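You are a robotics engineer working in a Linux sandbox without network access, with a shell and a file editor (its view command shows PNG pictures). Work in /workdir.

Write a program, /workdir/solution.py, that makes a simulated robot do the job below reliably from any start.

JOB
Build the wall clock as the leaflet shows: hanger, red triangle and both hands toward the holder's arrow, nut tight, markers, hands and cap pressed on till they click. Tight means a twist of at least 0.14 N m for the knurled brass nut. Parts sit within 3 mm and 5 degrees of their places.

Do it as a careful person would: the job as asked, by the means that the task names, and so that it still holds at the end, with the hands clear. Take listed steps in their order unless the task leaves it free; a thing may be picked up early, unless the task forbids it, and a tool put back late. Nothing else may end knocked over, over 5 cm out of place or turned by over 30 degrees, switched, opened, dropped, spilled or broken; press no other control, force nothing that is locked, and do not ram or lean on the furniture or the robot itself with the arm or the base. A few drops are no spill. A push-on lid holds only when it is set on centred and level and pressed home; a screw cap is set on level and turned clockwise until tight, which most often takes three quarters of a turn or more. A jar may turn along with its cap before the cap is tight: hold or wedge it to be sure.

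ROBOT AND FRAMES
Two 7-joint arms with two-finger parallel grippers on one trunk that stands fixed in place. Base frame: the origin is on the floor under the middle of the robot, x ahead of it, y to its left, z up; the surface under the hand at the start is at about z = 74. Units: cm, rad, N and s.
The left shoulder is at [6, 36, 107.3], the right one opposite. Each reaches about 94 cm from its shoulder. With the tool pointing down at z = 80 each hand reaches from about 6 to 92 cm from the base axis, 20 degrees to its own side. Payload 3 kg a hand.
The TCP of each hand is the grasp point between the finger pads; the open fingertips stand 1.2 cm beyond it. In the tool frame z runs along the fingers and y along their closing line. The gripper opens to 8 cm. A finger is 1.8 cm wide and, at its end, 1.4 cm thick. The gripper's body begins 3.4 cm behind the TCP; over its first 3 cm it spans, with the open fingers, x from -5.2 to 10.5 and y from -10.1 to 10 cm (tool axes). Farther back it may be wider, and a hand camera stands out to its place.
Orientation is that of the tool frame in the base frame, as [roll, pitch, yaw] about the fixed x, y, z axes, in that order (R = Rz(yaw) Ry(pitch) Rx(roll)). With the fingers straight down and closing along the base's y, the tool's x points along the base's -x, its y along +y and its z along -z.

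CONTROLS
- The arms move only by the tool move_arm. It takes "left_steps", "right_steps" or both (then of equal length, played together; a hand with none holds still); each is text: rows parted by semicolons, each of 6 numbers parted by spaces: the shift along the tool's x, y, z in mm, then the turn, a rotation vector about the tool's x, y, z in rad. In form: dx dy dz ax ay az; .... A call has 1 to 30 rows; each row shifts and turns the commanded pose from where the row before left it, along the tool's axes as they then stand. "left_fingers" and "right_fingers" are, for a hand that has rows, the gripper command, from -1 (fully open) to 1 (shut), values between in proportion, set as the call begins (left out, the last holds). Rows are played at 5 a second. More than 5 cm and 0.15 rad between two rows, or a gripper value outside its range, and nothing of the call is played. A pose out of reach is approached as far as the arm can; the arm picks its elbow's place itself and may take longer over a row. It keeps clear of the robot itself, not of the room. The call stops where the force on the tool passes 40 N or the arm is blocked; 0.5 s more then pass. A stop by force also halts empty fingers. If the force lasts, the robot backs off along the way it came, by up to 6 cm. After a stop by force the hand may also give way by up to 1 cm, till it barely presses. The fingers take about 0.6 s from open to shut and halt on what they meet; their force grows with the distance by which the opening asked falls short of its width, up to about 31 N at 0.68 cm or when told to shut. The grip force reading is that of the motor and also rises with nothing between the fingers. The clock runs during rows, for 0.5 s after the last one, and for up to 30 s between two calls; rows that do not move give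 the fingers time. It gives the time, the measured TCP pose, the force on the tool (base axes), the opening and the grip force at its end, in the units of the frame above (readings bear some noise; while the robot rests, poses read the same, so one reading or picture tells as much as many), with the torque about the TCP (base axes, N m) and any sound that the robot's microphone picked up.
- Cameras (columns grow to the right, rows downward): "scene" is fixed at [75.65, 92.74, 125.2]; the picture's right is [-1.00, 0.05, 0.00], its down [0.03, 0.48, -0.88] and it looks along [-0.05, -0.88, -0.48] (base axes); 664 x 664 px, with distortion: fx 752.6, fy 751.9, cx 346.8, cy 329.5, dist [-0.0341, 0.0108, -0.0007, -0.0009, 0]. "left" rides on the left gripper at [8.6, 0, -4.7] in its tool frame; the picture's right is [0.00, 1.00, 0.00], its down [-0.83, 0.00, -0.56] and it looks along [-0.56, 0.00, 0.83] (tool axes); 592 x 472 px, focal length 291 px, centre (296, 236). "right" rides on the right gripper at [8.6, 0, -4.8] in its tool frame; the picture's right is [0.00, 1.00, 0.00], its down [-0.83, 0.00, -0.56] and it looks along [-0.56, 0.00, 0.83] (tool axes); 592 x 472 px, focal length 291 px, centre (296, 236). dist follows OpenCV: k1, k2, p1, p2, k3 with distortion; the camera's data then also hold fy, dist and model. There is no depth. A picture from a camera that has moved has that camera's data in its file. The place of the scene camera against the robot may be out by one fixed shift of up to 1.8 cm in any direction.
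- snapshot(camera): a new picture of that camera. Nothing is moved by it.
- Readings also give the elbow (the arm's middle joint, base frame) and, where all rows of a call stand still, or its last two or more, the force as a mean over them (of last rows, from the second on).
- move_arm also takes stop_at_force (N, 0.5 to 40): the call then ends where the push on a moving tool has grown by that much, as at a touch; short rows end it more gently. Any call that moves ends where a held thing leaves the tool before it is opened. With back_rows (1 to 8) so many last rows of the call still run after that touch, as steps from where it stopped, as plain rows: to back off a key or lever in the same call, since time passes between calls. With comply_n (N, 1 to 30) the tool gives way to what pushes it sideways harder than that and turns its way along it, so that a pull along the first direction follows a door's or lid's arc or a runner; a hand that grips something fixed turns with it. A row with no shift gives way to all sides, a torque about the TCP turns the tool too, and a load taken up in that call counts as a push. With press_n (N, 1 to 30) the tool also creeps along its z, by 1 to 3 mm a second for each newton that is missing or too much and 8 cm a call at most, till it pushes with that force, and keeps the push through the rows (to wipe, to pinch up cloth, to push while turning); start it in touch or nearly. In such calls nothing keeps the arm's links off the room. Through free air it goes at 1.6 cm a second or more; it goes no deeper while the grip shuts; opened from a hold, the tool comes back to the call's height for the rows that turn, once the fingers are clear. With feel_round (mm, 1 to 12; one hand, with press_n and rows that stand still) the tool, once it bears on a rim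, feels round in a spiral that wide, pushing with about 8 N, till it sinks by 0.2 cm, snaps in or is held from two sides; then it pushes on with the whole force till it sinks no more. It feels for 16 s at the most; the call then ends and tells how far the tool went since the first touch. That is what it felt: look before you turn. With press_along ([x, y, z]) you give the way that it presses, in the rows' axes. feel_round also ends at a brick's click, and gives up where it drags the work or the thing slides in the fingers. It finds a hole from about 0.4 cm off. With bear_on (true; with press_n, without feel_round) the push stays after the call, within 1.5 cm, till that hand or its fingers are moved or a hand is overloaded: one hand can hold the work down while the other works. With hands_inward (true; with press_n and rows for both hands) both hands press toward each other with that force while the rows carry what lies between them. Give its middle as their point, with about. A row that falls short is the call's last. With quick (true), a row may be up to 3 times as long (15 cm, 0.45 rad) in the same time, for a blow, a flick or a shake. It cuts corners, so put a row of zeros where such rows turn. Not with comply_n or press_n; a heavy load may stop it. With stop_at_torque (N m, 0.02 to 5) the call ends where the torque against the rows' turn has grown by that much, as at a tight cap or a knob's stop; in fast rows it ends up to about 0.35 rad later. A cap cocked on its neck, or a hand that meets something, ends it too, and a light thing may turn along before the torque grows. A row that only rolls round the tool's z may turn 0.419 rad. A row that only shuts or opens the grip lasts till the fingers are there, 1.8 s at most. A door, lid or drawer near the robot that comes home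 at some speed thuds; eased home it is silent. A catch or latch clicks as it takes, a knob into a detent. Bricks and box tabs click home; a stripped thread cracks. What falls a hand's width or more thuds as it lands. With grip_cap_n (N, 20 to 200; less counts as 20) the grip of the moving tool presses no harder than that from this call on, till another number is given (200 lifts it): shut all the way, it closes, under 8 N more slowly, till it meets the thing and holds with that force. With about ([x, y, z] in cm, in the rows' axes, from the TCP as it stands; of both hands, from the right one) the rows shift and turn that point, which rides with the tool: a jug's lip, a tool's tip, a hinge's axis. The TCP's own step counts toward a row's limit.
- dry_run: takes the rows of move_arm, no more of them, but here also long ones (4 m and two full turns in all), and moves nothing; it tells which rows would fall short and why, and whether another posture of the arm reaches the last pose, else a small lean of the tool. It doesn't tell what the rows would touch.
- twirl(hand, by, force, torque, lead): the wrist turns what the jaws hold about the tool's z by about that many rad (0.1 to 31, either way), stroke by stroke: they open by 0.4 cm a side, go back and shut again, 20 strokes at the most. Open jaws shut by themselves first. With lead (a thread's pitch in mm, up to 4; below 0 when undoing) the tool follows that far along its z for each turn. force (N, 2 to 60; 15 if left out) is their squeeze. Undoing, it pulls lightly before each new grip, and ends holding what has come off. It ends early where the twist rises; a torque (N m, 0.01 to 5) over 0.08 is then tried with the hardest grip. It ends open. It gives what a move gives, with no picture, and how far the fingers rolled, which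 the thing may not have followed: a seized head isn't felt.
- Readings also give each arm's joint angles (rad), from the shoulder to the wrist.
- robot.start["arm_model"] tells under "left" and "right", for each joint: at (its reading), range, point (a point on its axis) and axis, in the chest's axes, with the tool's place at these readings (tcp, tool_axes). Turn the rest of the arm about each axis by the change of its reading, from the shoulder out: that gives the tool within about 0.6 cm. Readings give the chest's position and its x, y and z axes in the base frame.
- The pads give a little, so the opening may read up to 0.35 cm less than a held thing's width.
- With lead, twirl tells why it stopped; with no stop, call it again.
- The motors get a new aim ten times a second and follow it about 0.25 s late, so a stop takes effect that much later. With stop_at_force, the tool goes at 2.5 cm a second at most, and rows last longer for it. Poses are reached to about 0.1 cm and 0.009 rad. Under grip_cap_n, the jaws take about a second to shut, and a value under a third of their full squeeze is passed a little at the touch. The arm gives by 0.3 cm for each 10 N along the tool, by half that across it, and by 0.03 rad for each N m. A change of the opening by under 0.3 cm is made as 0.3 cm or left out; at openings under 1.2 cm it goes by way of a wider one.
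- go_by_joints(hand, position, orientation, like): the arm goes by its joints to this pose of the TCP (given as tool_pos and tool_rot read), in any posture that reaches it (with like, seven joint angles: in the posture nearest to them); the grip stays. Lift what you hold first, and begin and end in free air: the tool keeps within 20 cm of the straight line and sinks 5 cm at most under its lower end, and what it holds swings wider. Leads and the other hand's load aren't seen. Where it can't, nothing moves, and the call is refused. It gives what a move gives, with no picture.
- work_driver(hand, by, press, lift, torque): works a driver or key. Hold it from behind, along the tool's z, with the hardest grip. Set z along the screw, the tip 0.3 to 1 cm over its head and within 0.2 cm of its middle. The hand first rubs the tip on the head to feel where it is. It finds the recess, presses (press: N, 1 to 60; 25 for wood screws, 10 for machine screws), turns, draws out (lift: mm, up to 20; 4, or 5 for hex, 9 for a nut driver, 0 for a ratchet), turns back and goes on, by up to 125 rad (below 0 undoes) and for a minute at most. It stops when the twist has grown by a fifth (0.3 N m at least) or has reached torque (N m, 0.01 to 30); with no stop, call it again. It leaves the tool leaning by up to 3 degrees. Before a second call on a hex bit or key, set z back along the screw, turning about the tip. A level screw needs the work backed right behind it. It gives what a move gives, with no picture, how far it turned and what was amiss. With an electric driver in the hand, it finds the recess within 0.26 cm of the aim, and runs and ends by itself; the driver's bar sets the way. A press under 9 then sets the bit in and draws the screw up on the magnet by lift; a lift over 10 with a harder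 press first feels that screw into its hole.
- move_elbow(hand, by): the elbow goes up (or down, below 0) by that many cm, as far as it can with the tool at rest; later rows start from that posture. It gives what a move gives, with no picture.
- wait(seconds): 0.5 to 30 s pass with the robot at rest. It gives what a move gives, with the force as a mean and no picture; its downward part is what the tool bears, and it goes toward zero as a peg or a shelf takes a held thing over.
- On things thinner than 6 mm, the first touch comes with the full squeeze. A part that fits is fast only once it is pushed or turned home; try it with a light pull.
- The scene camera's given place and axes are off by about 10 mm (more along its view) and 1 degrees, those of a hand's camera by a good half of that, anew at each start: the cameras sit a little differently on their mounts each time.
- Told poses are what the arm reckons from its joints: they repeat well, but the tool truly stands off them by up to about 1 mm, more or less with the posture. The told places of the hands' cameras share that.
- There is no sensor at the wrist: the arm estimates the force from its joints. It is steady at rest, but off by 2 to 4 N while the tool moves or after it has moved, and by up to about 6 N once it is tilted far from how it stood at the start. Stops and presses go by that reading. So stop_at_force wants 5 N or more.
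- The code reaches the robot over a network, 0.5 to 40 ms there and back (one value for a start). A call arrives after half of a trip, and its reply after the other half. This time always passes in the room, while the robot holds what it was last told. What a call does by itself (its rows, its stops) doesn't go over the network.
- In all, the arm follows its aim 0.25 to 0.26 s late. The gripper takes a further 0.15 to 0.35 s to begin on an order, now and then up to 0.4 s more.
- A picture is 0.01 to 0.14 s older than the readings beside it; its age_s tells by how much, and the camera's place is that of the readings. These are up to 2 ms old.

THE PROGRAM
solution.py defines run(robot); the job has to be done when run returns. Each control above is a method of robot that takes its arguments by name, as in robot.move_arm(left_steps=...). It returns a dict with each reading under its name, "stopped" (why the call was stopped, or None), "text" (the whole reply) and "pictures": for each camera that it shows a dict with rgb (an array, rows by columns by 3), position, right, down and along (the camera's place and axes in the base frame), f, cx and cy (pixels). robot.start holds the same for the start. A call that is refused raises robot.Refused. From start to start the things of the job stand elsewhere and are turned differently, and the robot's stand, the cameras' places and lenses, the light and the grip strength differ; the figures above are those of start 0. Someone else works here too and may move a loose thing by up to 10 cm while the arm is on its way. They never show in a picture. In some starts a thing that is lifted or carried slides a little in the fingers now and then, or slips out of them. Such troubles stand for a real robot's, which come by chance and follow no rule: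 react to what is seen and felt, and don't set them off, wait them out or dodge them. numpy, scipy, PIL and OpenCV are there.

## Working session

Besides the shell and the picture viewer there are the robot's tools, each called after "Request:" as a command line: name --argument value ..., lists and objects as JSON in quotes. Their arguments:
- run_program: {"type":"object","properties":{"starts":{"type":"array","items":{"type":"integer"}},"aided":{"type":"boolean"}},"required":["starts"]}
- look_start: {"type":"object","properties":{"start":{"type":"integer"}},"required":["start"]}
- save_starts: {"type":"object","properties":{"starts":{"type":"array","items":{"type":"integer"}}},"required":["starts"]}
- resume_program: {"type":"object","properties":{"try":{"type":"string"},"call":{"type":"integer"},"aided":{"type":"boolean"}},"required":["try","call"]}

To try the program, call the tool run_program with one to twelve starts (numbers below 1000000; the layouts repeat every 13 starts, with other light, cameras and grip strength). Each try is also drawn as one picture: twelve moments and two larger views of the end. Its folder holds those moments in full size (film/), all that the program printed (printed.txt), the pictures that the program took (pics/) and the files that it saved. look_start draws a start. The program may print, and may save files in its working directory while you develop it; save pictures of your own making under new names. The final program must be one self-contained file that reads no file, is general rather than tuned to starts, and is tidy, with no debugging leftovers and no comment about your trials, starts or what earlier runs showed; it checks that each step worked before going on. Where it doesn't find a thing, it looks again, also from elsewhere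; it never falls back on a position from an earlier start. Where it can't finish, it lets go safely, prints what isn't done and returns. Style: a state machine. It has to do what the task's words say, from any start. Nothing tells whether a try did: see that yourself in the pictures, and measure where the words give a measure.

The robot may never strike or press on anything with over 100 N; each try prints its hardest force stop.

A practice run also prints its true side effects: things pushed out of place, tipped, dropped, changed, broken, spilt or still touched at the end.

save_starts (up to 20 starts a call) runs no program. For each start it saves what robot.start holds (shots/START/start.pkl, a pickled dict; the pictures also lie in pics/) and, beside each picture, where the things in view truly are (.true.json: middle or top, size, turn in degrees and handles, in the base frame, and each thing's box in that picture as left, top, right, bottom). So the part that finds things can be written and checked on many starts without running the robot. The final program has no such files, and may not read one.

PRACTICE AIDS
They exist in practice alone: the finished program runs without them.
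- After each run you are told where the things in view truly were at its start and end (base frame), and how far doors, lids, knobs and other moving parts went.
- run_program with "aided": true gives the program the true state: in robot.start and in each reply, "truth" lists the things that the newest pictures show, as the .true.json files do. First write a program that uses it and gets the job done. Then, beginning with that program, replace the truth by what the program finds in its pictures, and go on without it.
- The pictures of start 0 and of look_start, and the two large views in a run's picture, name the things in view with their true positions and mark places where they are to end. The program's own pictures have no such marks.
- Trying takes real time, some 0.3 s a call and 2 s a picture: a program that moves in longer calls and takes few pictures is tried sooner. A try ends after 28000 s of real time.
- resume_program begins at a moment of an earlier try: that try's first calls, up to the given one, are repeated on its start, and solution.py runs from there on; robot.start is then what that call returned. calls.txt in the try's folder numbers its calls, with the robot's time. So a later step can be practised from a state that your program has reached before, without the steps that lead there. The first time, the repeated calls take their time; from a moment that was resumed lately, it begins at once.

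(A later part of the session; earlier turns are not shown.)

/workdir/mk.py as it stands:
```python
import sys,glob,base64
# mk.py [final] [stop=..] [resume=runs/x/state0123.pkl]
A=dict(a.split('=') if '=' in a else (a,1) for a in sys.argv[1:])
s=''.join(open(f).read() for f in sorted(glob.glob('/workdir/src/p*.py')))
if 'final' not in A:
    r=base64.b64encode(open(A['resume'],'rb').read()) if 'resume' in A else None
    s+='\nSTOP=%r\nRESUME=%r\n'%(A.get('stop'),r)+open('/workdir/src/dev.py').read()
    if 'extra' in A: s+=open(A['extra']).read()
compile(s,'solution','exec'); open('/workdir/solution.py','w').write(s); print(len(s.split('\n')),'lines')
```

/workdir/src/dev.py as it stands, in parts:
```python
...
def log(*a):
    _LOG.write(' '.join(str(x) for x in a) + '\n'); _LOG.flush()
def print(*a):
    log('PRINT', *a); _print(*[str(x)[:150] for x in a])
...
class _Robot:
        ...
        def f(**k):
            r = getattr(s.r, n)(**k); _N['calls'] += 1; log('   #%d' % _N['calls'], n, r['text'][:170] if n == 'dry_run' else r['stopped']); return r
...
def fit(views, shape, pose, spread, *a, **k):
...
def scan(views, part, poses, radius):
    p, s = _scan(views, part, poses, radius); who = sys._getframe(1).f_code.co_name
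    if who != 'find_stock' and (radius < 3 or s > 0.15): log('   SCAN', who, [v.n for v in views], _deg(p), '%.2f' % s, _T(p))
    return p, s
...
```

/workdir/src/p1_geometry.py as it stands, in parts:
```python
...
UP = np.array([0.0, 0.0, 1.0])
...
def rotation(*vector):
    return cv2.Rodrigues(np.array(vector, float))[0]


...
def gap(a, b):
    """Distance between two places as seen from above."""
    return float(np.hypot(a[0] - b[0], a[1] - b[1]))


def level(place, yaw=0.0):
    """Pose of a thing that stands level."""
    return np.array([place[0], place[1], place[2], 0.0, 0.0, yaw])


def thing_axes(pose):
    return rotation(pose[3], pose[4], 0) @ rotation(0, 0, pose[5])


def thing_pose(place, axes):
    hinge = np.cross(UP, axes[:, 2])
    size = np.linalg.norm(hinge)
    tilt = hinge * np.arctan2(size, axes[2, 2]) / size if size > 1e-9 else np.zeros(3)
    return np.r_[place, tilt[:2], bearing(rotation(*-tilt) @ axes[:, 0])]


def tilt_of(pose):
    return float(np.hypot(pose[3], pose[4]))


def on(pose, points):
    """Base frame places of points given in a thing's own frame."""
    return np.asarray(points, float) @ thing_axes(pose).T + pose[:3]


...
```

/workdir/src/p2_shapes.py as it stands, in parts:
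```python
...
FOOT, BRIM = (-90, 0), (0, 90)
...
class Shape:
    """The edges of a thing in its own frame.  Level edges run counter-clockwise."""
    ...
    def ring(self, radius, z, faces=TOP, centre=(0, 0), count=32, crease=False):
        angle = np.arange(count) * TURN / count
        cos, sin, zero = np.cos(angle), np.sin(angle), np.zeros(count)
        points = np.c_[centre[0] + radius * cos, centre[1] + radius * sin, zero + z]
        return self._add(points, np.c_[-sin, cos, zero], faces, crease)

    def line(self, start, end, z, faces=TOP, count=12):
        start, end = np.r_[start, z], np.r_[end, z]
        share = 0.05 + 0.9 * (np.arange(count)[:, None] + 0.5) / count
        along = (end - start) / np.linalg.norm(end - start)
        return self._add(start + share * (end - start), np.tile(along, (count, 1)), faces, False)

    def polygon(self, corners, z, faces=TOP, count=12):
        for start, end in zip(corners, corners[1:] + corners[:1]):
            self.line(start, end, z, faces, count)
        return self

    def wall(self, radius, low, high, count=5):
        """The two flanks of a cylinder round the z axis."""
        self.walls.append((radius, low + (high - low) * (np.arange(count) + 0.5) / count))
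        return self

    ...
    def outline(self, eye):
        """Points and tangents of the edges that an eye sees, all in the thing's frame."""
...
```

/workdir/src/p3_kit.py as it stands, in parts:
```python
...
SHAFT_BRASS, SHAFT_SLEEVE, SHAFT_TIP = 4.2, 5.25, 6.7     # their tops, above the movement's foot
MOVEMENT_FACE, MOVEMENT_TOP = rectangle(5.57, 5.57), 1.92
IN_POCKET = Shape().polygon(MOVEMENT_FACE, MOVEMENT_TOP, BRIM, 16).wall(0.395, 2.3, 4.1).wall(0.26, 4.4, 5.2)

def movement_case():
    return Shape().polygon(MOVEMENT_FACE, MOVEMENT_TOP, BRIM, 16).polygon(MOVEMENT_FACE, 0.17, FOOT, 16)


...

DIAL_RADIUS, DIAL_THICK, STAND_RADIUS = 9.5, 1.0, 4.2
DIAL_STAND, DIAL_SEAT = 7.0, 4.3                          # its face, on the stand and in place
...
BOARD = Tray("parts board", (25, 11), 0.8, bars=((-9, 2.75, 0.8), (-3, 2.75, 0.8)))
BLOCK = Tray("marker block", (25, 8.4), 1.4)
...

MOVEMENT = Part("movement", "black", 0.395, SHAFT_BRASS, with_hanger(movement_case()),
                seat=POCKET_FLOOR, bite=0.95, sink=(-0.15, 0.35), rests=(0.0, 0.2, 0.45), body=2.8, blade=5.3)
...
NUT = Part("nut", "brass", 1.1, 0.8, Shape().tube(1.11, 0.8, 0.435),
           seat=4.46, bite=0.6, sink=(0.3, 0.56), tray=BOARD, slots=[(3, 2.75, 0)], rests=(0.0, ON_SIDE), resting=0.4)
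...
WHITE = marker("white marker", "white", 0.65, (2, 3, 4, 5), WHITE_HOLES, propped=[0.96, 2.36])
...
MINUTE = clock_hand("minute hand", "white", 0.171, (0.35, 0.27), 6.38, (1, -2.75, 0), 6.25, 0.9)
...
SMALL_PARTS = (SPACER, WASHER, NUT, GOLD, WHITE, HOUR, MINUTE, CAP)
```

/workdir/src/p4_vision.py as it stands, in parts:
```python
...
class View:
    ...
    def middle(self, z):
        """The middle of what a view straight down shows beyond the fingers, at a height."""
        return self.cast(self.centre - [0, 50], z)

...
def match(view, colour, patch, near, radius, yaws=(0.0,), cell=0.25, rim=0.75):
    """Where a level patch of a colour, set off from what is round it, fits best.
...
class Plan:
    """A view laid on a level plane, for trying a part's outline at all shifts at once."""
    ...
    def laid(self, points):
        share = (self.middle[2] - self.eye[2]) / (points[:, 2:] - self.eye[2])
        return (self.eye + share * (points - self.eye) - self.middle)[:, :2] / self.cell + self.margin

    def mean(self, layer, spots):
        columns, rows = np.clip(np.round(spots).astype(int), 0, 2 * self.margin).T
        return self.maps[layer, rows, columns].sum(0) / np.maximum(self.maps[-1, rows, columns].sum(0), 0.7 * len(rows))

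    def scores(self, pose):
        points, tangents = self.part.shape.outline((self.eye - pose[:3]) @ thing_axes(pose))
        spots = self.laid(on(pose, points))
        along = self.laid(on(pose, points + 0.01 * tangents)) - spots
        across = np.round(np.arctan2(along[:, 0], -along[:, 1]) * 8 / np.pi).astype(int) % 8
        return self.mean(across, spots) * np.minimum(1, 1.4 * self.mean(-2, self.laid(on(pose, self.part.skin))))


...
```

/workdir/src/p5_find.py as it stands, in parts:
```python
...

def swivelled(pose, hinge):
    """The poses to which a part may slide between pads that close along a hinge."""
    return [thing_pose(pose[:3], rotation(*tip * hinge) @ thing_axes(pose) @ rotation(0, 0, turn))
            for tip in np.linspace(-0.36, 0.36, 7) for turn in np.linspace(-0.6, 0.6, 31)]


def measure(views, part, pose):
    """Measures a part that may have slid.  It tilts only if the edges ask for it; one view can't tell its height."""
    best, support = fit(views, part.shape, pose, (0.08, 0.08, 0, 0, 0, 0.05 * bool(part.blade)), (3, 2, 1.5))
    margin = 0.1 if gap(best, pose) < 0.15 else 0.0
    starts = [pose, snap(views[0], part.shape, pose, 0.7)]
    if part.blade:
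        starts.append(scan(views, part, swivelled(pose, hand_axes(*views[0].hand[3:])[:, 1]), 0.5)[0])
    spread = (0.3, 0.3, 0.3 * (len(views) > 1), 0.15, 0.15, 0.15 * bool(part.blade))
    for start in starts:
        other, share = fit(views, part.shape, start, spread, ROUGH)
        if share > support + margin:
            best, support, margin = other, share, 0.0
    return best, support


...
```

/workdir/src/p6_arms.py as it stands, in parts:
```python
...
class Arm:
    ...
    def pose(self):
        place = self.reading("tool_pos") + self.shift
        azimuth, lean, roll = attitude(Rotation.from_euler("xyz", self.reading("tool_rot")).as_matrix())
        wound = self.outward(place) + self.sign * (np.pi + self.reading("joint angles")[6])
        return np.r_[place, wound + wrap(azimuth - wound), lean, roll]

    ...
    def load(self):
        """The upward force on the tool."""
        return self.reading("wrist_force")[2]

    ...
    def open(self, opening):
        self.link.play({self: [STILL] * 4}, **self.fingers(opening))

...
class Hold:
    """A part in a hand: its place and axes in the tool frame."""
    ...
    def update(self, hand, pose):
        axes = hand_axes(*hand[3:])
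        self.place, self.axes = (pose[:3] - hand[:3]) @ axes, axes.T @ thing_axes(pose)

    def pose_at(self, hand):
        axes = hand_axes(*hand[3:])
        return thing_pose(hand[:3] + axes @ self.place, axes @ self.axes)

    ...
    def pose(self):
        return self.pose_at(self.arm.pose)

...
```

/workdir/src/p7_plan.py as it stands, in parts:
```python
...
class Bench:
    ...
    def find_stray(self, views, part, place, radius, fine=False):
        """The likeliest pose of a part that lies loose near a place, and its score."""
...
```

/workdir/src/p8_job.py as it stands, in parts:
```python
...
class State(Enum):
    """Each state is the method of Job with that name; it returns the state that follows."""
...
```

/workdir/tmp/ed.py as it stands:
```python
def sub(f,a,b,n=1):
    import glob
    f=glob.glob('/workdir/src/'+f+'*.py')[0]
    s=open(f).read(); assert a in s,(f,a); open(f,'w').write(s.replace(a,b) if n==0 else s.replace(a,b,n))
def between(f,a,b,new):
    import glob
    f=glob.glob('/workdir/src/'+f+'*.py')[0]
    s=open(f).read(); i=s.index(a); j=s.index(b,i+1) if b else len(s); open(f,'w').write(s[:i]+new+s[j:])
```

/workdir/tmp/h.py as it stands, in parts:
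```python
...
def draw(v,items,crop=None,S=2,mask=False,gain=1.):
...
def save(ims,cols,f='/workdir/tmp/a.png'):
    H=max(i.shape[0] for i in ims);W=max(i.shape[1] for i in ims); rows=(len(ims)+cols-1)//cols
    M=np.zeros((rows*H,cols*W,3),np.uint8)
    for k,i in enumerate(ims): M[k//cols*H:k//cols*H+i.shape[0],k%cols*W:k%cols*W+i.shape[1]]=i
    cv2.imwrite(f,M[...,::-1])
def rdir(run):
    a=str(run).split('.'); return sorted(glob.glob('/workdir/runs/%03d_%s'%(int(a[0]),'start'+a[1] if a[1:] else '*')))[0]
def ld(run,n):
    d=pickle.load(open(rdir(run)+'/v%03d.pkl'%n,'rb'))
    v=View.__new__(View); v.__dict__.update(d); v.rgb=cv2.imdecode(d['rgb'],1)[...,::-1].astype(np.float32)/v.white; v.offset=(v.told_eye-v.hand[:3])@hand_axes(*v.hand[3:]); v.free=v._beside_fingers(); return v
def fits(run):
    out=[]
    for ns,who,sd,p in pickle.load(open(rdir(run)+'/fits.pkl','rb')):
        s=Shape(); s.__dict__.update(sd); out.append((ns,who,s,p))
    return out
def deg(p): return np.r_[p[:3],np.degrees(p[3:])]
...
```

View /workdir/tmp/a.png

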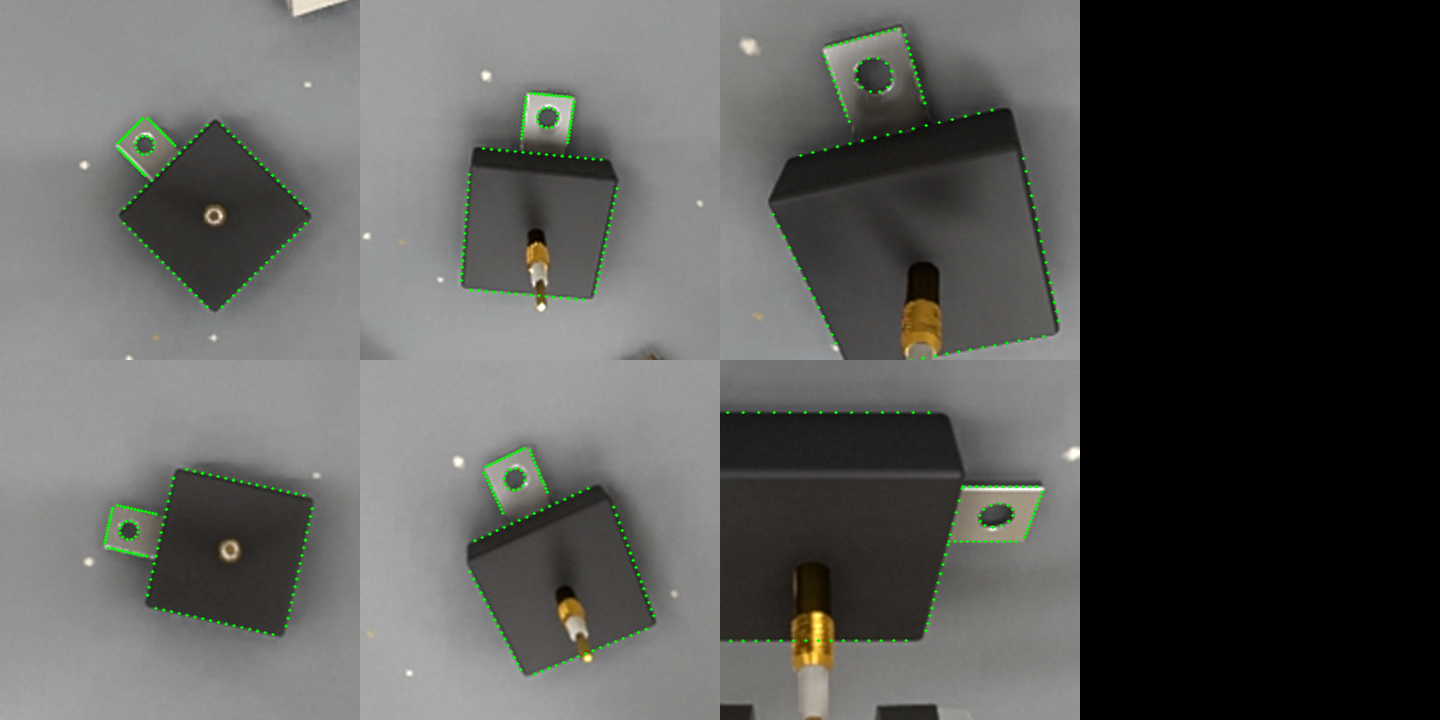

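```bash
cd /workdir && cat > tmp/e.py <<'EOF'
exec(open('tmp/ed.py').read())
between('p3','IN_POCKET = Shape()','DIAL_RADIUS,','''

def with_case(shape):
    return shape.polygon(MOVEMENT_FACE, MOVEMENT_TOP, BRIM, 16).polygon(MOVEMENT_FACE, 0.17, FOOT, 16)


def with_hanger(shape):
    corners = [(3.2, -0.9), (5.2, -0.9), (5.2, 0.9), (3.2, 0.9)]
    for start, end in zip(corners, corners[1:]):
        shape.line(start, end, 0.22, count=8)
    return shape.ring(0.39, 0.22, centre=(4.31, 0), count=12)


def with_shaft(shape):
    shape.wall(0.26, 4.4, 5.2).wall(0.16, 5.5, 6.4).ring(0.11, SHAFT_TIP - 0.03, (30, 90), count=16)
    return shape.ring(0.26, SHAFT_SLEEVE, BRIM, count=12, crease=True)


CASE, HANGER = with_case(Shape()), with_hanger(Shape())
IN_POCKET = Shape().polygon(MOVEMENT_FACE, MOVEMENT_TOP, BRIM, 16).wall(0.395, 2.3, 4.1).wall(0.26, 4.4, 5.2)

''')
sub('p3','with_hanger(movement_case())','with_shaft(with_hanger(with_case(Shape())))')
between('p5','def swivelled','def measure','''def swivelled(part, pose, hinge):
    """The poses to which a part may slide between pads that close along a hinge."""
    pinch = on(pose, (part.height - part.bite / 2) * UP)
    tips = [rotation(*angle * hinge) for angle in np.linspace(-0.36, 0.36, 13 if part.body else 7)]
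    return [thing_pose(pinch + tip @ (pose[:3] - pinch), tip @ thing_axes(pose) @ rotation(0, 0, turn))
            for tip in tips for turn in np.linspace(-0.6, 0.6, 31)]


''')
sub('p5','swivelled(pose, hand','swivelled(part, pose, hand')
EOF
python tmp/e.py && cat > tmp/b3.py <<'EOF'
exec(open('tmp/h.py').read())
import re
ims=[]
for run in ('30.17','31.14','31.15','31.16','31.18','31.19','31.21'):
    st='';prev=None
    for l in open(rdir(run)+'/log.txt'):
        if l.startswith('STATE'): st=l[6:].split(' call')[0]
        m=re.match(r'\s+MEAS \[(\d+)\] \[(.*?)\] d \[(.*?)\] (\S+)(.*)',l)
        if m and st.startswith('carry') and 'movement' in st:
            v=ld(run,int(m[1]))
            p=np.array(m[2].split(),float); d=np.array(m[3].split(),float); q=p-d; q[3:]=np.radians(q[3:])
            if prev is None: H=Hold(None,MOVEMENT,0.8,v.hand,q); prev=1
            q=H.pose_at(v.hand)
            t=time.process_time(); r,s=measure([v],MOVEMENT,q); t=time.process_time()-t
            H.update(v.hand,r)
            print(run,m[1],deg(r).round(2),deg(r-q).round(2),'%.2f (%s) %.1fs'%(s,m[4],t),m[5])
            if run in('31.15','31.19'): ims.append(draw(v,[(MOVEMENT.shape,r)],crop=(on(r,(0,0,3)),150),S=1.6,gain=1.3))
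save(ims,3)
EOF
python tmp/b3.py
```

```text
30.17 28 [73.07 14.93  3.57  0.2  -0.37 -0.45] [-0.02 -0.01  0.    0.    0.   -0.74] 0.74 (0.91) 0.3s  T movement [74.3, 15.0, 80.9] -90.0 0
30.17 29 [72.86 14.95  2.22 -0.03  0.29 -0.82] [ 0.    0.02  0.    0.    0.   -0.03] 0.68 (0.70) 0.3s  T movement [74.1, 15.0, 79.6] -90.0 0
31.14 28 [73.05 14.93  3.76 -0.08  0.14  0.08] [ 0.01 -0.03  0.    0.    0.   -0.11] 0.74 (0.87) 0.3s  T movement [74.2, 15.0, 81.1] -90.0 0
31.14 29 [73.   15.07  2.15 -0.08  0.14  0.17] [0.01 0.   0.   0.   0.   0.09] 0.76 (0.77) 0.2s  T movement [74.2, 15.1, 79.5] -90.0 0
31.15 33 [73.05 15.09  3.67  0.11 -0.   -0.2 ] [ 0.04  0.07  0.    0.    0.   -0.05] 0.79 (0.85) 0.2s  T movement [74.2, 15.1, 81.0] -90.0 0
31.15 34 [73.06 15.14  2.19  0.05  0.    0.29] [ 0.01  0.02  0.    0.    0.   -0.02] 0.74 (0.98) 0.3s  T movement [74.2, 15.1, 79.6] -90.0 0
31.15 35 [73.11 16.05  3.8   8.96 -0.55  0.1 ] [ 0.05  0.66  0.04  7.65 -0.67  0.09] 0.69 (0.83) 0.3s  T movement [74.2, 15.3, 81.2] -89.0 10
31.15 36 [72.92 16.46  2.04 -1.52 -0.37  0.23] [ 0.02 -0.01  0.    0.    0.    0.32] 0.75 (0.81) 0.3s  T movement [74.0, 16.4, 79.6] -89.0 0
31.16 28 [73.02 15.02  3.67  0.11  0.03  0.23] [ 0.02  0.02  0.    0.    0.   -0.  ] 0.66 (0.85) 0.3s  T movement [74.2, 15.0, 81.0] -90.0 0
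31.16 29 [73.05 15.    2.2   0.18  0.05 -0.29] [ 0.02 -0.04  0.    0.    0.   -0.  ] 0.74 (0.79) 0.3s  T movement [74.2, 15.0, 79.6] -90.0 0
31.18 28 [72.87 15.11  3.76 -0.44  0.05  0.54] [-0.05  0.02  0.    0.    0.    0.42] 0.76 (0.87) 0.3s  T movement [74.1, 15.1, 81.1] -90.0 0
31.18 29 [73.02 15.07  2.19 -0.41  0.1   0.14] [0.01 0.01 0.   0.   0.   0.12] 0.76 (0.94) 0.3s  T movement [74.2, 15.0, 79.5] -90.0 0
31.19 28 [72.9  14.89  3.69 -0.4   0.07 -0.65] [-0.05 -0.09  0.    0.    0.   -1.04] 0.72 (0.90) 0.3s  T movement [74.1, 14.9, 81.1] -90.0 0
31.19 29 [73.09 14.87  2.12  0.23 -0.39 -1.18] [ 0.03 -0.04  0.    0.    0.    0.  ] 0.75 (0.94) 0.3s  T movement [74.3, 14.9, 79.5] -90.0 0
31.21 28 [72.92 14.94  3.8   0.21  0.13  0.19] [-0.   -0.04  0.    0.    0.   -0.01] 0.61 (0.92) 0.3s  T movement [74.2, 15.0, 81.2] -90.0 0
31.21 29 [72.93 14.9   2.11 -0.25 -0.05 -1.58] [-0.02 -0.02  0.    0.    0.   -1.38] 0.65 (0.81) 0.3s  T movement [74.2, 15.0, 79.6] -90.0 0
```

View /workdir/tmp/a.png

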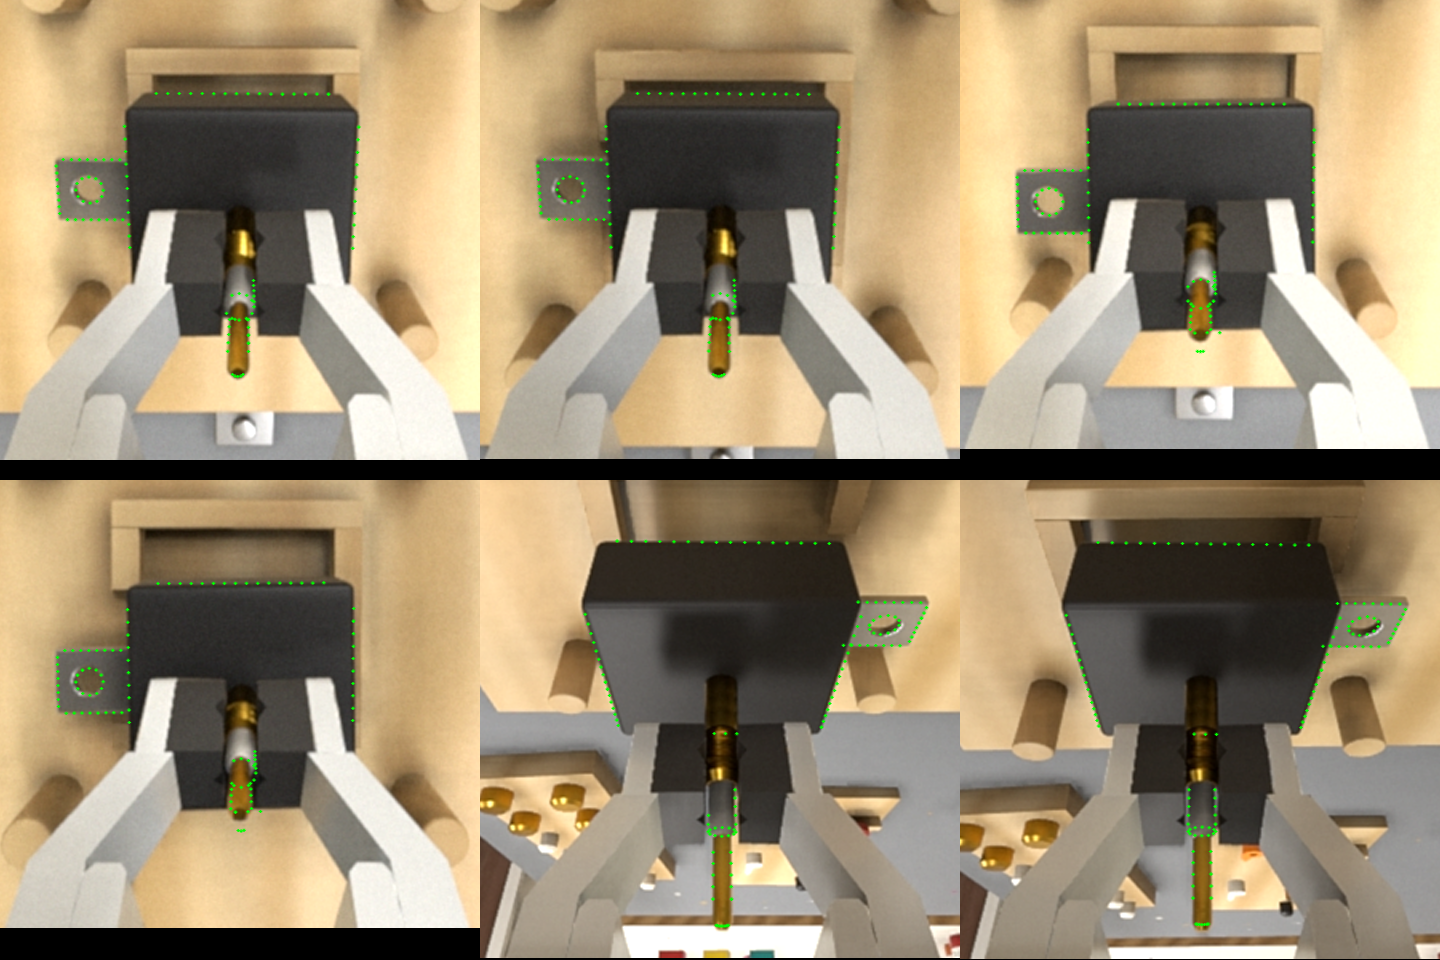

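```bash
cd /workdir && cat > tmp/b4.py <<'EOF'
exec(open('tmp/h.py').read())
for r in ('30.17','31.14','31.15','31.16','31.18','31.19','31.21'):
    F=fits(r)
    M=[f for f in F if f[1]=='measure' and len(f[0])==2][0]
    vs=[ld(r,n) for n in M[0]]
    p,s=measure(vs,MOVEMENT,M[3]+[.05,.05,0,0,0,.03])
    P=[f for f in F if f[1]=='pick_part'][0]
    print(r,deg(p),'%.2f'%s, 'scan %.2f'%scan(vs,MOVEMENT,[p],0.5)[1], 'pick', fit([ld(r,26)],MOVEMENT.shape,p,(0.2, 0.2, 0.03, 0, 0, 0.1))[1], fit([ld(r,26),ld(r,27)],MOVEMENT.shape,p,(0.2, 0.2, 0.03, 0, 0, 0.1))[1],'%.2f'%scan([ld(r,26)],MOVEMENT,[p],1)[1])
EOF
python tmp/b4.py; cat tmp/sv.py; ls runs | tail -15; ls runs/031_start14 | grep state | tail -20
```

```text
30.17 [83.662 41.741  0.     0.     0.    51.828] 0.94 scan 0.61 pick 0.9416058394160584 0.8985507246376812 0.70
31.14 [86.158 34.975  0.     0.     0.    45.094] 0.92 scan 0.73 pick 0.8540145985401459 0.8608058608058609 0.70
31.15 [86.465 36.786  0.     0.     0.    72.442] 0.93 scan 0.70 pick 0.0 0.09926470588235294 0.07
31.16 [81.549 40.51   0.     0.     0.    83.049] 0.91 scan 0.37 pick 0.9197080291970803 0.9157509157509157 0.65
31.18 [86.63  33.546  0.     0.     0.    74.605] 0.89 scan 0.69 pick 0.9044117647058824 0.8127340823970037 0.69
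31.19 [88.575 34.743  0.     0.     0.    76.826] 0.95 scan 0.68 pick 0.9347826086956522 0.8772563176895307 0.67
31.21 [85.258 34.49   0.     0.     0.    34.98 ] 0.92 scan 0.36 pick 0.9347826086956522 0.9314079422382672 0.70
# sv.py run cols S r views...   (r=0: whole picture; else crop of r px about the last fit); suffix n = no overlay
NF=5
exec(open('/workdir/tmp/h.py').read())
run,cols,S,r=sys.argv[1],int(sys.argv[2]),float(sys.argv[3]),int(sys.argv[4])
try: F=fits(run)
except Exception: F=[]
ims=[]
for a in sys.argv[5:]:
    n=int(a.rstrip('n')); v=ld(run,n)
    it=[(s,p) for ns,who,s,p in F if n in ns]
    small=min(it[::-1],key=lambda i:np.abs(i[0].points).max()) if it else None
    ims.append(draw(v,[] if a.endswith('n') else it,crop=(small[1],r) if r and it else None,S=S))
save(ims,cols)
027_start17
027_start18
027_start19
027_start20
027_start21
028_start0
029_start17
030_start17
031_start14
031_start15
031_start16
031_start18
031_start19
031_start21
032_start19
state0599.pkl
state0601.pkl
state0602.pkl
state0611.pkl
state0613.pkl
state0614.pkl
state0623.pkl
state0625.pkl
state0626.pkl
state0635.pkl
state0637.pkl
state0638.pkl
state0647.pkl
state0649.pkl
state0650.pkl
state0659.pkl
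state0661.pkl
state0662.pkl
state0671.pkl
state0673.pkl
```

```bash
cd /workdir && for r in 031_start14 031_start19; do echo $r; grep -n "STATE find_part\|SCAN find_stray\|MEAS \[[0-9]*, " runs/$r/log.txt | grep -B1 -A12 "SCAN find_stray" | cut -c1-170 | head -60; done
```

```text
031_start14
52:STATE find_part movement call 46 t 68.1
64:   SCAN find_stray [24, 25] [86.17 34.98  0.    0.    0.   44.12] 0.82 T movement [87.0, 35.8, 77.4] -45.0 0
65:   MEAS [24, 25] [86.17 34.98  0.    0.    0.   44.93] d [-0.    0.    0.    0.    0.    0.82] 1.00 T movement [87.0, 35.8, 77.4] -45.0 0
106:STATE find_part red spacer call 76 t 117.8
237:STATE find_part washer call 139 t 224.7
278:STATE find_part nut call 158 t 258.9
515:STATE find_part gold marker call 317 t 574.2
570:STATE find_part gold marker call 344 t 619.4
618:STATE find_part gold marker call 366 t 647.7
659:STATE find_part gold marker call 385 t 675.9
735:STATE find_part white marker call 433 t 749.5
791:STATE find_part white marker call 459 t 782.5
840:STATE find_part white marker call 482 t 812.8
880:STATE find_part white marker call 500 t 837.6
--
1021:STATE find_part white marker call 566 t 934.6
1029:   SCAN find_stray [148] [ 54.37 -13.66   0.65  -0.   -90.   180.  ] 0.22 
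1030:   SCAN find_stray [148] [ 54.36  -5.41   0.65  -0.   -90.   180.  ] 0.22 
1031:   SCAN find_stray [148] [ 54.35  -5.38   0.65  -0.   -90.   180.  ] 0.23 
1032:   SCAN find_stray [148] [ 54.43   0.09   0.65  -0.   -90.   180.  ] 0.21 
1033:   SCAN find_stray [148] [ 63.73 -16.16   0.65  -0.   -90.   180.  ] 0.25 
1034:   SCAN find_stray [148] [ 62.24 -13.64   2.05   0.    90.     0.  ] 0.43 
1035:   SCAN find_stray [148] [ 66.48  -5.89   0.65 -86.93  23.29  75.  ] 0.26 T marker [66.6, -7.6, 76.3] 55.0 180
1036:   SCAN find_stray [148] [ 66.58  -7.56   2.4   -0.   179.94   0.  ] 0.74 T marker [66.6, -7.6, 76.3] 55.0 180
1037:   SCAN find_stray [148] [ 66.1   -5.62   0.65 -90.     0.    90.  ] 0.34 T marker [66.6, -7.6, 76.3] 55.0 180
1038:   SCAN find_stray [148] [ 65.23   2.81   0.53 -55.     0.    90.  ] 0.29 
1039:   SCAN find_stray [148] [61.64  6.17  1.45  0.   90.    0.  ] 0.37 
1040:   SCAN find_stray [148] [ 73.01 -12.02   0.65  -0.   -90.   180.  ] 0.26 
1041:   SCAN find_stray [148] [  72.57  -17.83    2.05   23.29  -86.93 -165.  ] 0.32 
1042:   SCAN find_stray [148] [ 68.71  -5.9    0.65 -90.     0.    90.  ] 0.42 
1043:   SCAN find_stray [148] [ 66.7   -7.55   2.4   -0.   179.94   0.  ] 0.74 T marker [66.6, -7.6, 76.3] 55.0 180
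1044:   SCAN find_stray [148] [ 69.07  -4.35   0.65  77.94  45.   -60.  ] 0.34 
1045:   SCAN find_stray [148] [ 69.97  -4.74   2.05  90.    -0.   -90.  ] 0.41 
1046:   SCAN find_stray [148] [ 72.61   2.78   0.65  -0.   -90.   180.  ] 0.47 
1047:   SCAN find_stray [148] [ 72.52   2.46   1.45  -0.   -90.   180.  ] 0.39 
1048:   SCAN find_stray [148] [70.74  0.77  5.15  0.    0.    0.  ] 0.37 
1049:   SCAN find_stray [148] [ 75.61 -11.48   0.53  14.24  53.13 -15.  ] 0.28 
1050:   SCAN find_stray [148] [ 75.76 -12.42   1.33  14.24  53.13 -15.  ] 0.40 
1051:   SCAN find_stray [148] [ 75.52 -11.99   0.53   0.    55.     0.  ] 0.27 
1052:   SCAN find_stray [148] [ 75.83 -11.89   1.33   0.    55.     0.  ] 0.40 
1053:   SCAN find_stray [148] [ 78.15  -3.52   0.65  86.93  23.29 -75.  ] 0.32 
1054:   SCAN find_stray [148] [ 76.02   2.72   0.53 -55.     0.    90.  ] 0.34 
1055:   SCAN find_stray [148] [  72.5     2.48    1.33   14.24  -53.13 -165.  ] 0.33 
1056:   SCAN find_stray [148] [ 74.73   1.15   4.93 -55.     0.    90.  ] 0.33 
1061:   SCAN find_stray [149, 150] [ 66.58  -7.62   2.4   -0.   179.94   0.  ] 0.73 T marker [66.6, -7.6, 76.3] 55.0 180
1062:   MEAS [149, 150] [ 66.6   -7.6    2.4   -0.   179.94   0.  ] d [0.02 0.02 0.   0.   0.   0.  ] 0.89 T marker [66.6, -7.6, 76.3] 55.0 180
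1072:STATE find_part white marker call 578 t 952.8
1079:   SCAN find_stray [153] [ 61.89 -14.36   0.65   0.    90.     0.  ] 0.26 
1080:   SCAN find_stray [153] [ 62.69 -19.62   2.05   0.    90.     0.  ] 0.41 
1081:   SCAN find_stray [153] [ 61.89 -13.54   0.65   0.    90.     0.  ] 0.25 
1082:   SCAN find_stray [153] [ 66.63  -7.58   2.4   -0.   179.94   0.  ] 0.77 T marker [66.6, -7.6, 76.3] 55.0 180
1083:   SCAN find_stray [153] [ 65.86  -5.62   0.65 -90.     0.    90.  ] 0.31 T marker [66.6, -7.6, 76.3] 55.0 180
1084:   SCAN find_stray [153] [ 66.64  -7.56   2.4   -0.   179.94   0.  ] 0.72 T marker [66.6, -7.6, 76.3] 55.0 180
1085:   SCAN find_stray [153] [ 63.43   2.73   0.53 -55.     0.    90.  ] 0.29 
1086:   SCAN find_stray [153] [ 63.43   2.34   1.33 -55.     0.    90.  ] 0.30 
1087:   SCAN find_stray [153] [ 72.14 -13.54   0.65 -23.29  86.93  15.  ] 0.25 
1088:   SCAN find_stray [153] [  72.29  -13.29    2.05   23.29  -86.93 -165.  ] 0.32 
1089:   SCAN find_stray [153] [ 72.87 -12.16   0.65  -0.   -90.   180.  ] 0.26 
1090:   SCAN find_stray [153] [ 66.66  -7.58   2.4   -0.   179.94   0.  ] 0.68 T marker [66.6, -7.6, 76.3] 55.0 180
1091:   SCAN find_stray [153] [ 68.91  -4.36   0.65  90.    -0.   -90.  ] 0.34 
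031_start19
52:STATE find_part movement call 46 t 68.0
64:   SCAN find_stray [24, 25] [88.59 34.73  0.    0.    0.   76.2 ] 0.71 T movement [88.9, 35.9, 77.4] -14.0 0
65:   MEAS [24, 25] [88.57 34.75  0.    0.    0.   76.54] d [-0.02  0.02  0.    0.    0.    0.34] 1.00 T movement [88.9, 35.9, 77.4] -14.0 0
107:STATE find_part red spacer call 77 t 123.5
239:STATE find_part washer call 141 t 230.4
280:STATE find_part nut call 160 t 263.8
300:STATE find_part nut call 171 t 280.2
308:   SCAN find_stray [67] [76.65 -2.86  0.    0.    0.    0.  ] 0.63 T nut [76.9, -2.8, 74.4] -87.0 0
309:   SCAN find_stray [67] [76.91 -2.85  0.    0.    0.    0.  ] 0.73 T nut [76.9, -2.8, 74.4] -87.0 0
314:   SCAN find_stray [68, 69] [76.85 -2.85  0.    0.    0.    0.  ] 0.70 T nut [76.9, -2.8, 74.4] -87.0 0
315:   MEAS [68, 69] [76.87 -2.87  0.    0.    0.    0.  ] d [ 0.02 -0.02  0.    0.    0.    0.  ] 0.94 T nut [76.9, -2.8, 74.4] -87.0 0
490:STATE find_part gold marker call 299 t 523.6
531:STATE find_part gold marker call 318 t 553.5
571:STATE find_part gold marker call 336 t 577.1
612:STATE find_part gold marker call 355 t 604.5
690:STATE find_part white marker call 405 t 678.6
940:STATE find_part white marker call 526 t 806.4
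950:   SCAN find_stray [137] [ 62.96  25.26   0.65 -63.64 -63.64 135.  ] 0.31 
951:   SCAN find_stray [137] [61.68 22.82  1.55  0.   90.    0.  ] 0.38 
952:   SCAN find_stray [137] [ 62.88  27.18   0.65  77.94  45.   -60.  ] 0.31 
953:   SCAN find_stray [137] [  61.58   39.33    0.65   86.93  -23.29 -105.  ] 0.36 
954:   SCAN find_stray [137] [  62.39   38.93    6.75   86.93  -23.29 -105.  ] 0.45 
955:   SCAN find_stray [137] [  60.05   39.9     0.65   63.64  -63.64 -135.  ] 0.34 
956:   SCAN find_stray [137] [  60.87   40.96    6.75   63.64  -63.64 -135.  ] 0.50 
957:   SCAN find_stray [137] [ 72.74  27.03   0.65  -0.   -90.   180.  ] 0.50 
958:   SCAN find_stray [137] [ 72.62  27.27   1.55  -0.   -90.   180.  ] 0.46 
959:   SCAN find_stray [137] [ 66.04  21.17   5.05 -23.29 -86.93 165.  ] 0.36 
960:   SCAN find_stray [137] [ 71.53  33.21   1.    -0.   179.94   0.  ] 0.82 T marker [71.5, 33.1, 74.9] -57.0 0
961:   SCAN find_stray [137] [ 71.52  33.1    1.    -0.   179.94   0.  ] 0.83 T marker [71.5, 33.1, 74.9] -57.0 0
962:   SCAN find_stray [137] [ 67.42  40.96   0.65  -0.   -90.   180.  ] 0.36 
963:   SCAN find_stray [137] [ 66.2   42.69   6.75  -0.   -90.   180.  ] 0.41 
964:   SCAN find_stray [137] [ 72.7   27.04   0.65  -0.   -90.   180.  ] 0.42 
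965:   SCAN find_stray [137] [ 72.71  27.19   1.55  -0.   -90.   180.  ] 0.42 
966:   SCAN find_stray [137] [  76.33   23.97    5.05   45.    -77.94 -150.  ] 0.48 
967:   SCAN find_stray [137] [ 71.59  33.12   1.    -0.   179.94   0.  ] 0.71 T marker [71.5, 33.1, 74.9] -57.0 0
968:   SCAN find_stray [137] [ 71.59  33.09   1.    -0.   179.94   0.  ] 0.72 T marker [71.5, 33.1, 74.9] -57.0 0
969:   SCAN find_stray [137] [ 77.95  25.99   0.65 -77.94  45.    60.  ] 0.33 
970:   SCAN find_stray [137] [ 83.62  27.09   1.43  55.    -0.   -90.  ] 0.32 
971:   SCAN find_stray [137] [ 77.34  23.41   4.93  47.63  27.5  -60.  ] 0.43 
972:   SCAN find_stray [137] [ 77.54  26.16   0.65 -86.93  23.29  75.  ] 0.36 
973:   SCAN find_stray [137] [ 79.57  37.79   0.53 -47.63 -27.5  120.  ] 0.17 
974:   SCAN find_stray [137] [  80.25   39.36    0.65   63.64  -63.64 -135.  ] 0.17 
980:   SCAN find_stray [138, 139] [69.46 33.35  0.65  0.   90.    0.  ] 0.18 
985:   SCAN find_stray [140, 141] [  70.58   34.65    0.65   11.75  -89.23 -172.5 ] 0.18 
990:   SCAN find_stray [142, 143] [ 70.59  34.59   0.65  -0.   -90.   180.  ] 0.18 
994:   SCAN find_stray [144] [ 54.11 -19.6    0.65  -0.   -90.   180.  ] 0.23 
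995:   SCAN find_stray [144] [ 54.03 -17.26   0.65  -0.   -90.   180.  ] 0.25 
996:   SCAN find_stray [144] [ 54.12 -10.54   0.65  -0.   -90.   180.  ] 0.23 
997:   SCAN find_stray [144] [52.05 -1.59  0.65  0.   90.    0.  ] 0.30 
998:   SCAN find_stray [144] [ 58.69 -24.9    0.65 -23.29  86.93  15.  ] 0.32 
999:   SCAN find_stray [144] [ 58.91 -23.58   2.15   0.    90.     0.  ] 0.45 
1000:   SCAN find_stray [144] [  59.57  -17.66    0.65   23.29  -86.93 -165.  ] 0.32 T marker [61.2, -16.8, 75.6] -83.0 0
1001:   SCAN find_stray [144] [ 58.07 -16.57   2.15   0.    90.     0.  ] 0.44 
1002:   SCAN find_stray [144] [  58.67  -10.14    0.65   23.29  -86.93 -165.  ] 0.32 
1003:   SCAN find_stray [144] [57.14 -8.55  2.15  0.   90.    0.  ] 0.45 
1004:   SCAN find_stray [144] [ 60.25  -2.18   0.53 -55.     0.    90.  ] 0.31 
1005:   SCAN find_stray [144] [56.8  -5.08  2.15  0.   90.    0.  ] 0.46 
1006:   SCAN find_stray [144] [ 65.98 -20.48   2.15 -63.64  63.64  45.  ] 0.20 T marker [66.0, -20.4, 75.6] -83.0 0
1007:   SCAN find_stray [144] [ 66.35 -12.52   2.15   0.    90.     0.  ] 0.26 T marker [65.1, -12.1, 75.6] -83.0 0
1008:   SCAN find_stray [144] [66.38 -7.23  0.53  0.   55.    0.  ] 0.26 
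```

```bash
cd /workdir && cat >> tmp/h.py <<'EOF'
def state(run,call=None,view=None):
    """the pickled job at a call (or the last one before a view was taken)"""
    import io,re
    if view is not None:
        for l in open(rdir(run)+'/log.txt'):
            m=re.match(r'STATE.* call (\d+)',l)
            if m: call=int(m[1])
            if 'LOOK v%03d'%view in l: break
    class U(pickle.Unpickler):
        def persistent_load(s,i):
            if i[0]=='part': return [p for p in globals().values() if isinstance(p,(Part,Tray)) and p.name==i[1]][0]
            return State[i[1]] if i[0]=='state' else globals()[i[1]]
    return U(open(rdir(run)+'/state%04d.pkl'%call,'rb')).load()[2]
EOF
cat > tmp/b5.py <<'EOF'
exec(open('tmp/h.py').read())
old=Plan.scores
def new(self,pose):
    points, tangents = self.part.shape.outline((self.eye - pose[:3]) @ thing_axes(pose))
    spots = self.laid(on(pose, points))
    along = self.laid(on(pose, points + 0.01 * tangents)) - spots
    across = np.round(np.arctan2(along[:, 0], -along[:, 1]) * 8 / np.pi).astype(int) % 8
    halves=[(across-k)%8<4 for k in (0,2,4,6)]
    edges=np.min([self.mean(across[h],spots[h]) for h in halves if h.sum()>3],0)
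    return edges * np.minimum(1, 1.4 * self.mean(-2, self.laid(on(pose, self.part.skin))))
for run,n,part,spot in (('31.14',148,WHITE,(66.6,-7.6)),('31.14',153,WHITE,(66.6,-7.6)),('31.19',137,WHITE,(71.5,33.1)),('31.19',144,WHITE,(60,-12)),('31.19',67,NUT,(76.9,-2.8)),('31.19',193,MINUTE,None)):
    b=state(run,view=n).bench; v=ld(run,n)
    spot=np.r_[spot,0] if spot else v.middle(0)
    for f in (old,new):
        Plan.scores=f; t=time.process_time()
        found=[b.find_stray([v],part,spot+(x,y,0),3.3) for x,y in product((-9,-3,3,9),repeat=2)]
        found=sorted([x for x in found if x[0] is not None],key=lambda x:-x[1])
        found=[x for k,x in enumerate(found) if all(gap(x[0],o[0])>1.5 for o in found[:k])]
        print(run,n,part.name,f.__name__,'%.1fs'%(time.process_time()-t),[(tuple(p[:3].round(1).tolist()),round(np.degrees(tilt_of(p))),round(s,2)) for p,s in found[:4]])
EOF
python tmp/b5.py
```

```text
31.14 148 white marker scores 1.9s [((66.7, -7.6, 2.4), 180, 0.77), ((72.6, 2.7, 0.6), 90, 0.45), ((77.9, -5.4, 0.6), 90, 0.39), ((63.8, -16.1, 0.6), 90, 0.33)]
31.14 148 white marker new 2.7s [((66.7, -7.6, 2.4), 180, 0.75), ((72.4, 3.0, 1.0), 135, 0.31), ((78.0, -5.4, 1.5), 90, 0.25), ((63.1, 4.1, 1.5), 90, 0.23)]
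31.14 153 white marker scores 1.9s [((66.6, -7.6, 2.4), 180, 0.77), ((72.2, 2.8, 1.0), 135, 0.41), ((77.9, -3.6, 0.6), 90, 0.3), ((64.7, 2.6, 0.5), 55, 0.29)]
31.14 153 white marker new 2.6s [((66.6, -7.6, 2.4), 180, 0.76), ((72.0, 2.4, 1.0), 135, 0.35), ((78.0, -5.4, 1.5), 90, 0.24), ((62.6, 4.4, 1.5), 90, 0.21)]
31.19 137 white marker scores 1.8s [((71.5, 33.2, 1.0), 180, 0.83), ((60.6, 41.2, 6.8), 90, 0.54), ((76.3, 24.0, 5.1), 90, 0.5), ((62.4, 38.9, 6.8), 90, 0.46)]
31.19 137 white marker new 2.6s [((71.5, 33.2, 1.0), 180, 0.81), ((66.0, 20.9, 5.1), 90, 0.33), ((72.4, 26.8, 0.6), 90, 0.3), ((62.4, 38.7, 7.1), 135, 0.29)]
31.19 144 white marker scores 1.7s [((66.6, -3.5, 2.2), 90, 0.34), ((58.6, -10.0, 0.6), 90, 0.33), ((66.9, -6.2, 2.2), 90, 0.33), ((58.5, -15.6, 0.6), 90, 0.32)]
31.19 144 white marker new 2.2s [((58.0, -3.2, 2.0), 55, 0.23), ((64.9, -2.5, 2.0), 55, 0.22), ((53.9, -12.6, 1.0), 180, 0.2), ((52.2, -3.3, 1.0), 135, 0.19)]
31.19 67 nut scores 0.9s [((76.8, -2.8, 0.0), 0, 0.74), ((80.2, -10.4, 1.9), 90, 0.13), ((70.7, 6.4, 2.0), 90, 0.13), ((66.4, -9.0, 2.6), 90, 0.11)]
31.19 67 nut new 1.2s [((76.8, -2.8, 0.0), 0, 0.74), ((80.2, -10.4, 1.9), 90, 0.13), ((71.6, 5.4, 2.0), 90, 0.07), ((67.1, -9.6, 2.6), 90, 0.06)]
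31.19 193 minute hand scores 3.6s [((84.7, 25.9, 0.7), 90, 0.54), ((76.8, 22.9, 5.1), 90, 0.52), ((73.4, 26.3, 1.6), 90, 0.5), ((85.8, 22.8, 1.6), 90, 0.49)]
31.19 193 minute hand new 4.9s [((73.0, 26.7, 1.6), 90, 0.4), ((77.4, 31.2, 0.7), 90, 0.36), ((71.6, 14.0, 5.1), 90, 0.33), ((90.1, 17.0, 0.0), 0, 0.24)]
```

```bash
cd /workdir && cat > tmp/e.py <<'EOF'
exec(open('tmp/ed.py').read())
sub('p4','''    def scores(self, pose):
''','''    def scores(self, pose):
        """The colour and the edges of all directions have to fit; one straight edge is no sign."""
''')
sub('p4','''        return self.mean(across, spots) * np.minimum(1, 1.4 * self.mean(-2, self.laid(on(pose, self.part.skin))))
''','''        halves = [half for half in ((across - k) % 8 < 4 for k in (0, 2, 4, 6)) if half.sum() > len(half) / 8]
        edges = np.min([self.mean(across[half], spots[half]) for half in halves], 0)
        return edges * np.minimum(1, 1.4 * self.mean(-2, self.laid(on(pose, self.part.skin))))
''')
EOF
python tmp/e.py; cat > tmp/b6.py <<'EOF'
exec(open('tmp/h.py').read())
import re
new=Plan.scores
def old(self,pose):
    points, tangents = self.part.shape.outline((self.eye - pose[:3]) @ thing_axes(pose))
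    spots = self.laid(on(pose, points))
    along = self.laid(on(pose, points + 0.01 * tangents)) - spots
    across = np.round(np.arctan2(along[:, 0], -along[:, 1]) * 8 / np.pi).astype(int) % 8
    return self.mean(across, spots) * np.minimum(1, 1.4 * self.mean(-2, self.laid(on(pose, self.part.skin))))
S={}
for r in ('30.17','31.14','31.16','31.18','31.19','31.21'):
    F=fits(r)
    for ns,who,sh,p in F:
        if who=='find_board' and abs(np.abs(sh.points).max()-12.5)<.1:
            tray=BOARD if abs(np.abs(sh.points[:,1]).max()-5.5)<.1 else BLOCK
            if ns[0]>45: continue
            v=ld(r,ns[0]); res=[]
            for f in (old,new):
                Plan.scores=f
                ways=[{part:[scan([v],part,[level(pl,w[5])],0.4)[1] for pl in on(w,part.slots)] for part in SMALL_PARTS if part.tray is tray} for w in (p,p+[0,0,0,0,0,np.pi])]
                ways.sort(key=lambda w:-sum(sum(x) for x in w.values()))
                for part in ways[0]:
                    S.setdefault((part.name,'stock',f.__name__),[]).extend(ways[0][part])
                    S.setdefault((part.name,'wrong',f.__name__),[]).extend(ways[1][part])
        if who=='find_on_seat' and len(ns)==1:
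            part=min(SMALL_PARTS,key=lambda q:abs(q.seat-p[2])+(len(q.shape.points)!=len(sh.points))+abs(np.abs(q.shape.points).max()-np.abs(sh.points).max()))
            for f in (old,new):
                Plan.scores=f
                S.setdefault((part.name,'seat',f.__name__),[]).append(scan([ld(r,ns[0])],part,[p],0.1)[1])
for k in sorted(S): print(k,len(S[k]),np.percentile(S[k],[0,10,50,100]).round(2))
EOF
python tmp/b6.py
```

```text
('cap', 'seat', 'old') 3 [0.72 0.73 0.75 0.76]
('cap', 'seat', 'scores') 3 [0.68 0.69 0.74 0.74]
('cap', 'stock', 'old') 8 [0.81 0.81 0.83 0.87]
('cap', 'stock', 'scores') 8 [0.79 0.79 0.81 0.85]
('cap', 'wrong', 'old') 8 [0. 0. 0. 0.]
('cap', 'wrong', 'scores') 8 [0. 0. 0. 0.]
('gold marker', 'seat', 'old') 51 [0.   0.   0.   0.71]
('gold marker', 'seat', 'scores') 51 [0.   0.   0.   0.64]
('gold marker', 'stock', 'old') 32 [0.64 0.67 0.71 0.77]
('gold marker', 'stock', 'scores') 32 [0.61 0.65 0.69 0.74]
('gold marker', 'wrong', 'old') 32 [0. 0. 0. 0.]
('gold marker', 'wrong', 'scores') 32 [0. 0. 0. 0.]
('hour hand', 'seat', 'old') 3 [0.55 0.58 0.7  0.7 ]
('hour hand', 'seat', 'scores') 3 [0.52 0.53 0.57 0.59]
('hour hand', 'stock', 'old') 8 [0.64 0.64 0.65 0.69]
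('hour hand', 'stock', 'scores') 8 [0.52 0.53 0.54 0.59]
('hour hand', 'wrong', 'old') 8 [0.   0.   0.   0.03]
('hour hand', 'wrong', 'scores') 8 [0.   0.   0.   0.02]
('minute hand', 'seat', 'old') 3 [0.72 0.72 0.74 0.75]
('minute hand', 'seat', 'scores') 3 [0.64 0.64 0.66 0.66]
('minute hand', 'stock', 'old') 8 [0.66 0.67 0.69 0.74]
('minute hand', 'stock', 'scores') 8 [0.59 0.6  0.63 0.69]
('minute hand', 'wrong', 'old') 8 [0.02 0.02 0.03 0.04]
('minute hand', 'wrong', 'scores') 8 [0.01 0.01 0.02 0.02]
('nut', 'seat', 'old') 6 [0.51 0.52 0.53 0.57]
('nut', 'seat', 'scores') 6 [0.42 0.44 0.5  0.51]
('nut', 'stock', 'old') 8 [0.7  0.72 0.75 0.77]
('nut', 'stock', 'scores') 8 [0.68 0.71 0.74 0.75]
('nut', 'wrong', 'old') 8 [0. 0. 0. 0.]
('nut', 'wrong', 'scores') 8 [0. 0. 0. 0.]
('red spacer', 'seat', 'old') 6 [0.   0.31 0.61 0.65]
('red spacer', 'seat', 'scores') 6 [0.   0.28 0.57 0.64]
('red spacer', 'stock', 'old') 8 [0.65 0.66 0.69 0.72]
('red spacer', 'stock', 'scores') 8 [0.61 0.61 0.66 0.69]
('red spacer', 'wrong', 'old') 8 [0. 0. 0. 0.]
('red spacer', 'wrong', 'scores') 8 [0. 0. 0. 0.]
('washer', 'seat', 'old') 6 [0.56 0.56 0.58 0.59]
('washer', 'seat', 'scores') 6 [0.47 0.47 0.49 0.51]
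('washer', 'stock', 'old') 8 [0.67 0.68 0.73 0.78]
('washer', 'stock', 'scores') 8 [0.64 0.64 0.7  0.76]
('washer', 'wrong', 'old') 8 [0.   0.   0.04 0.13]
('washer', 'wrong', 'scores') 8 [0.   0.   0.02 0.05]
('white marker', 'stock', 'old') 64 [0.61 0.66 0.73 0.83]
('white marker', 'stock', 'scores') 64 [0.56 0.63 0.71 0.83]
('white marker', 'wrong', 'old') 64 [0.   0.   0.35 0.83]
('white marker', 'wrong', 'scores') 64 [0.   0.   0.34 0.83]
```

```bash
cd /workdir && python mk.py
```

```text
2175 lines
```

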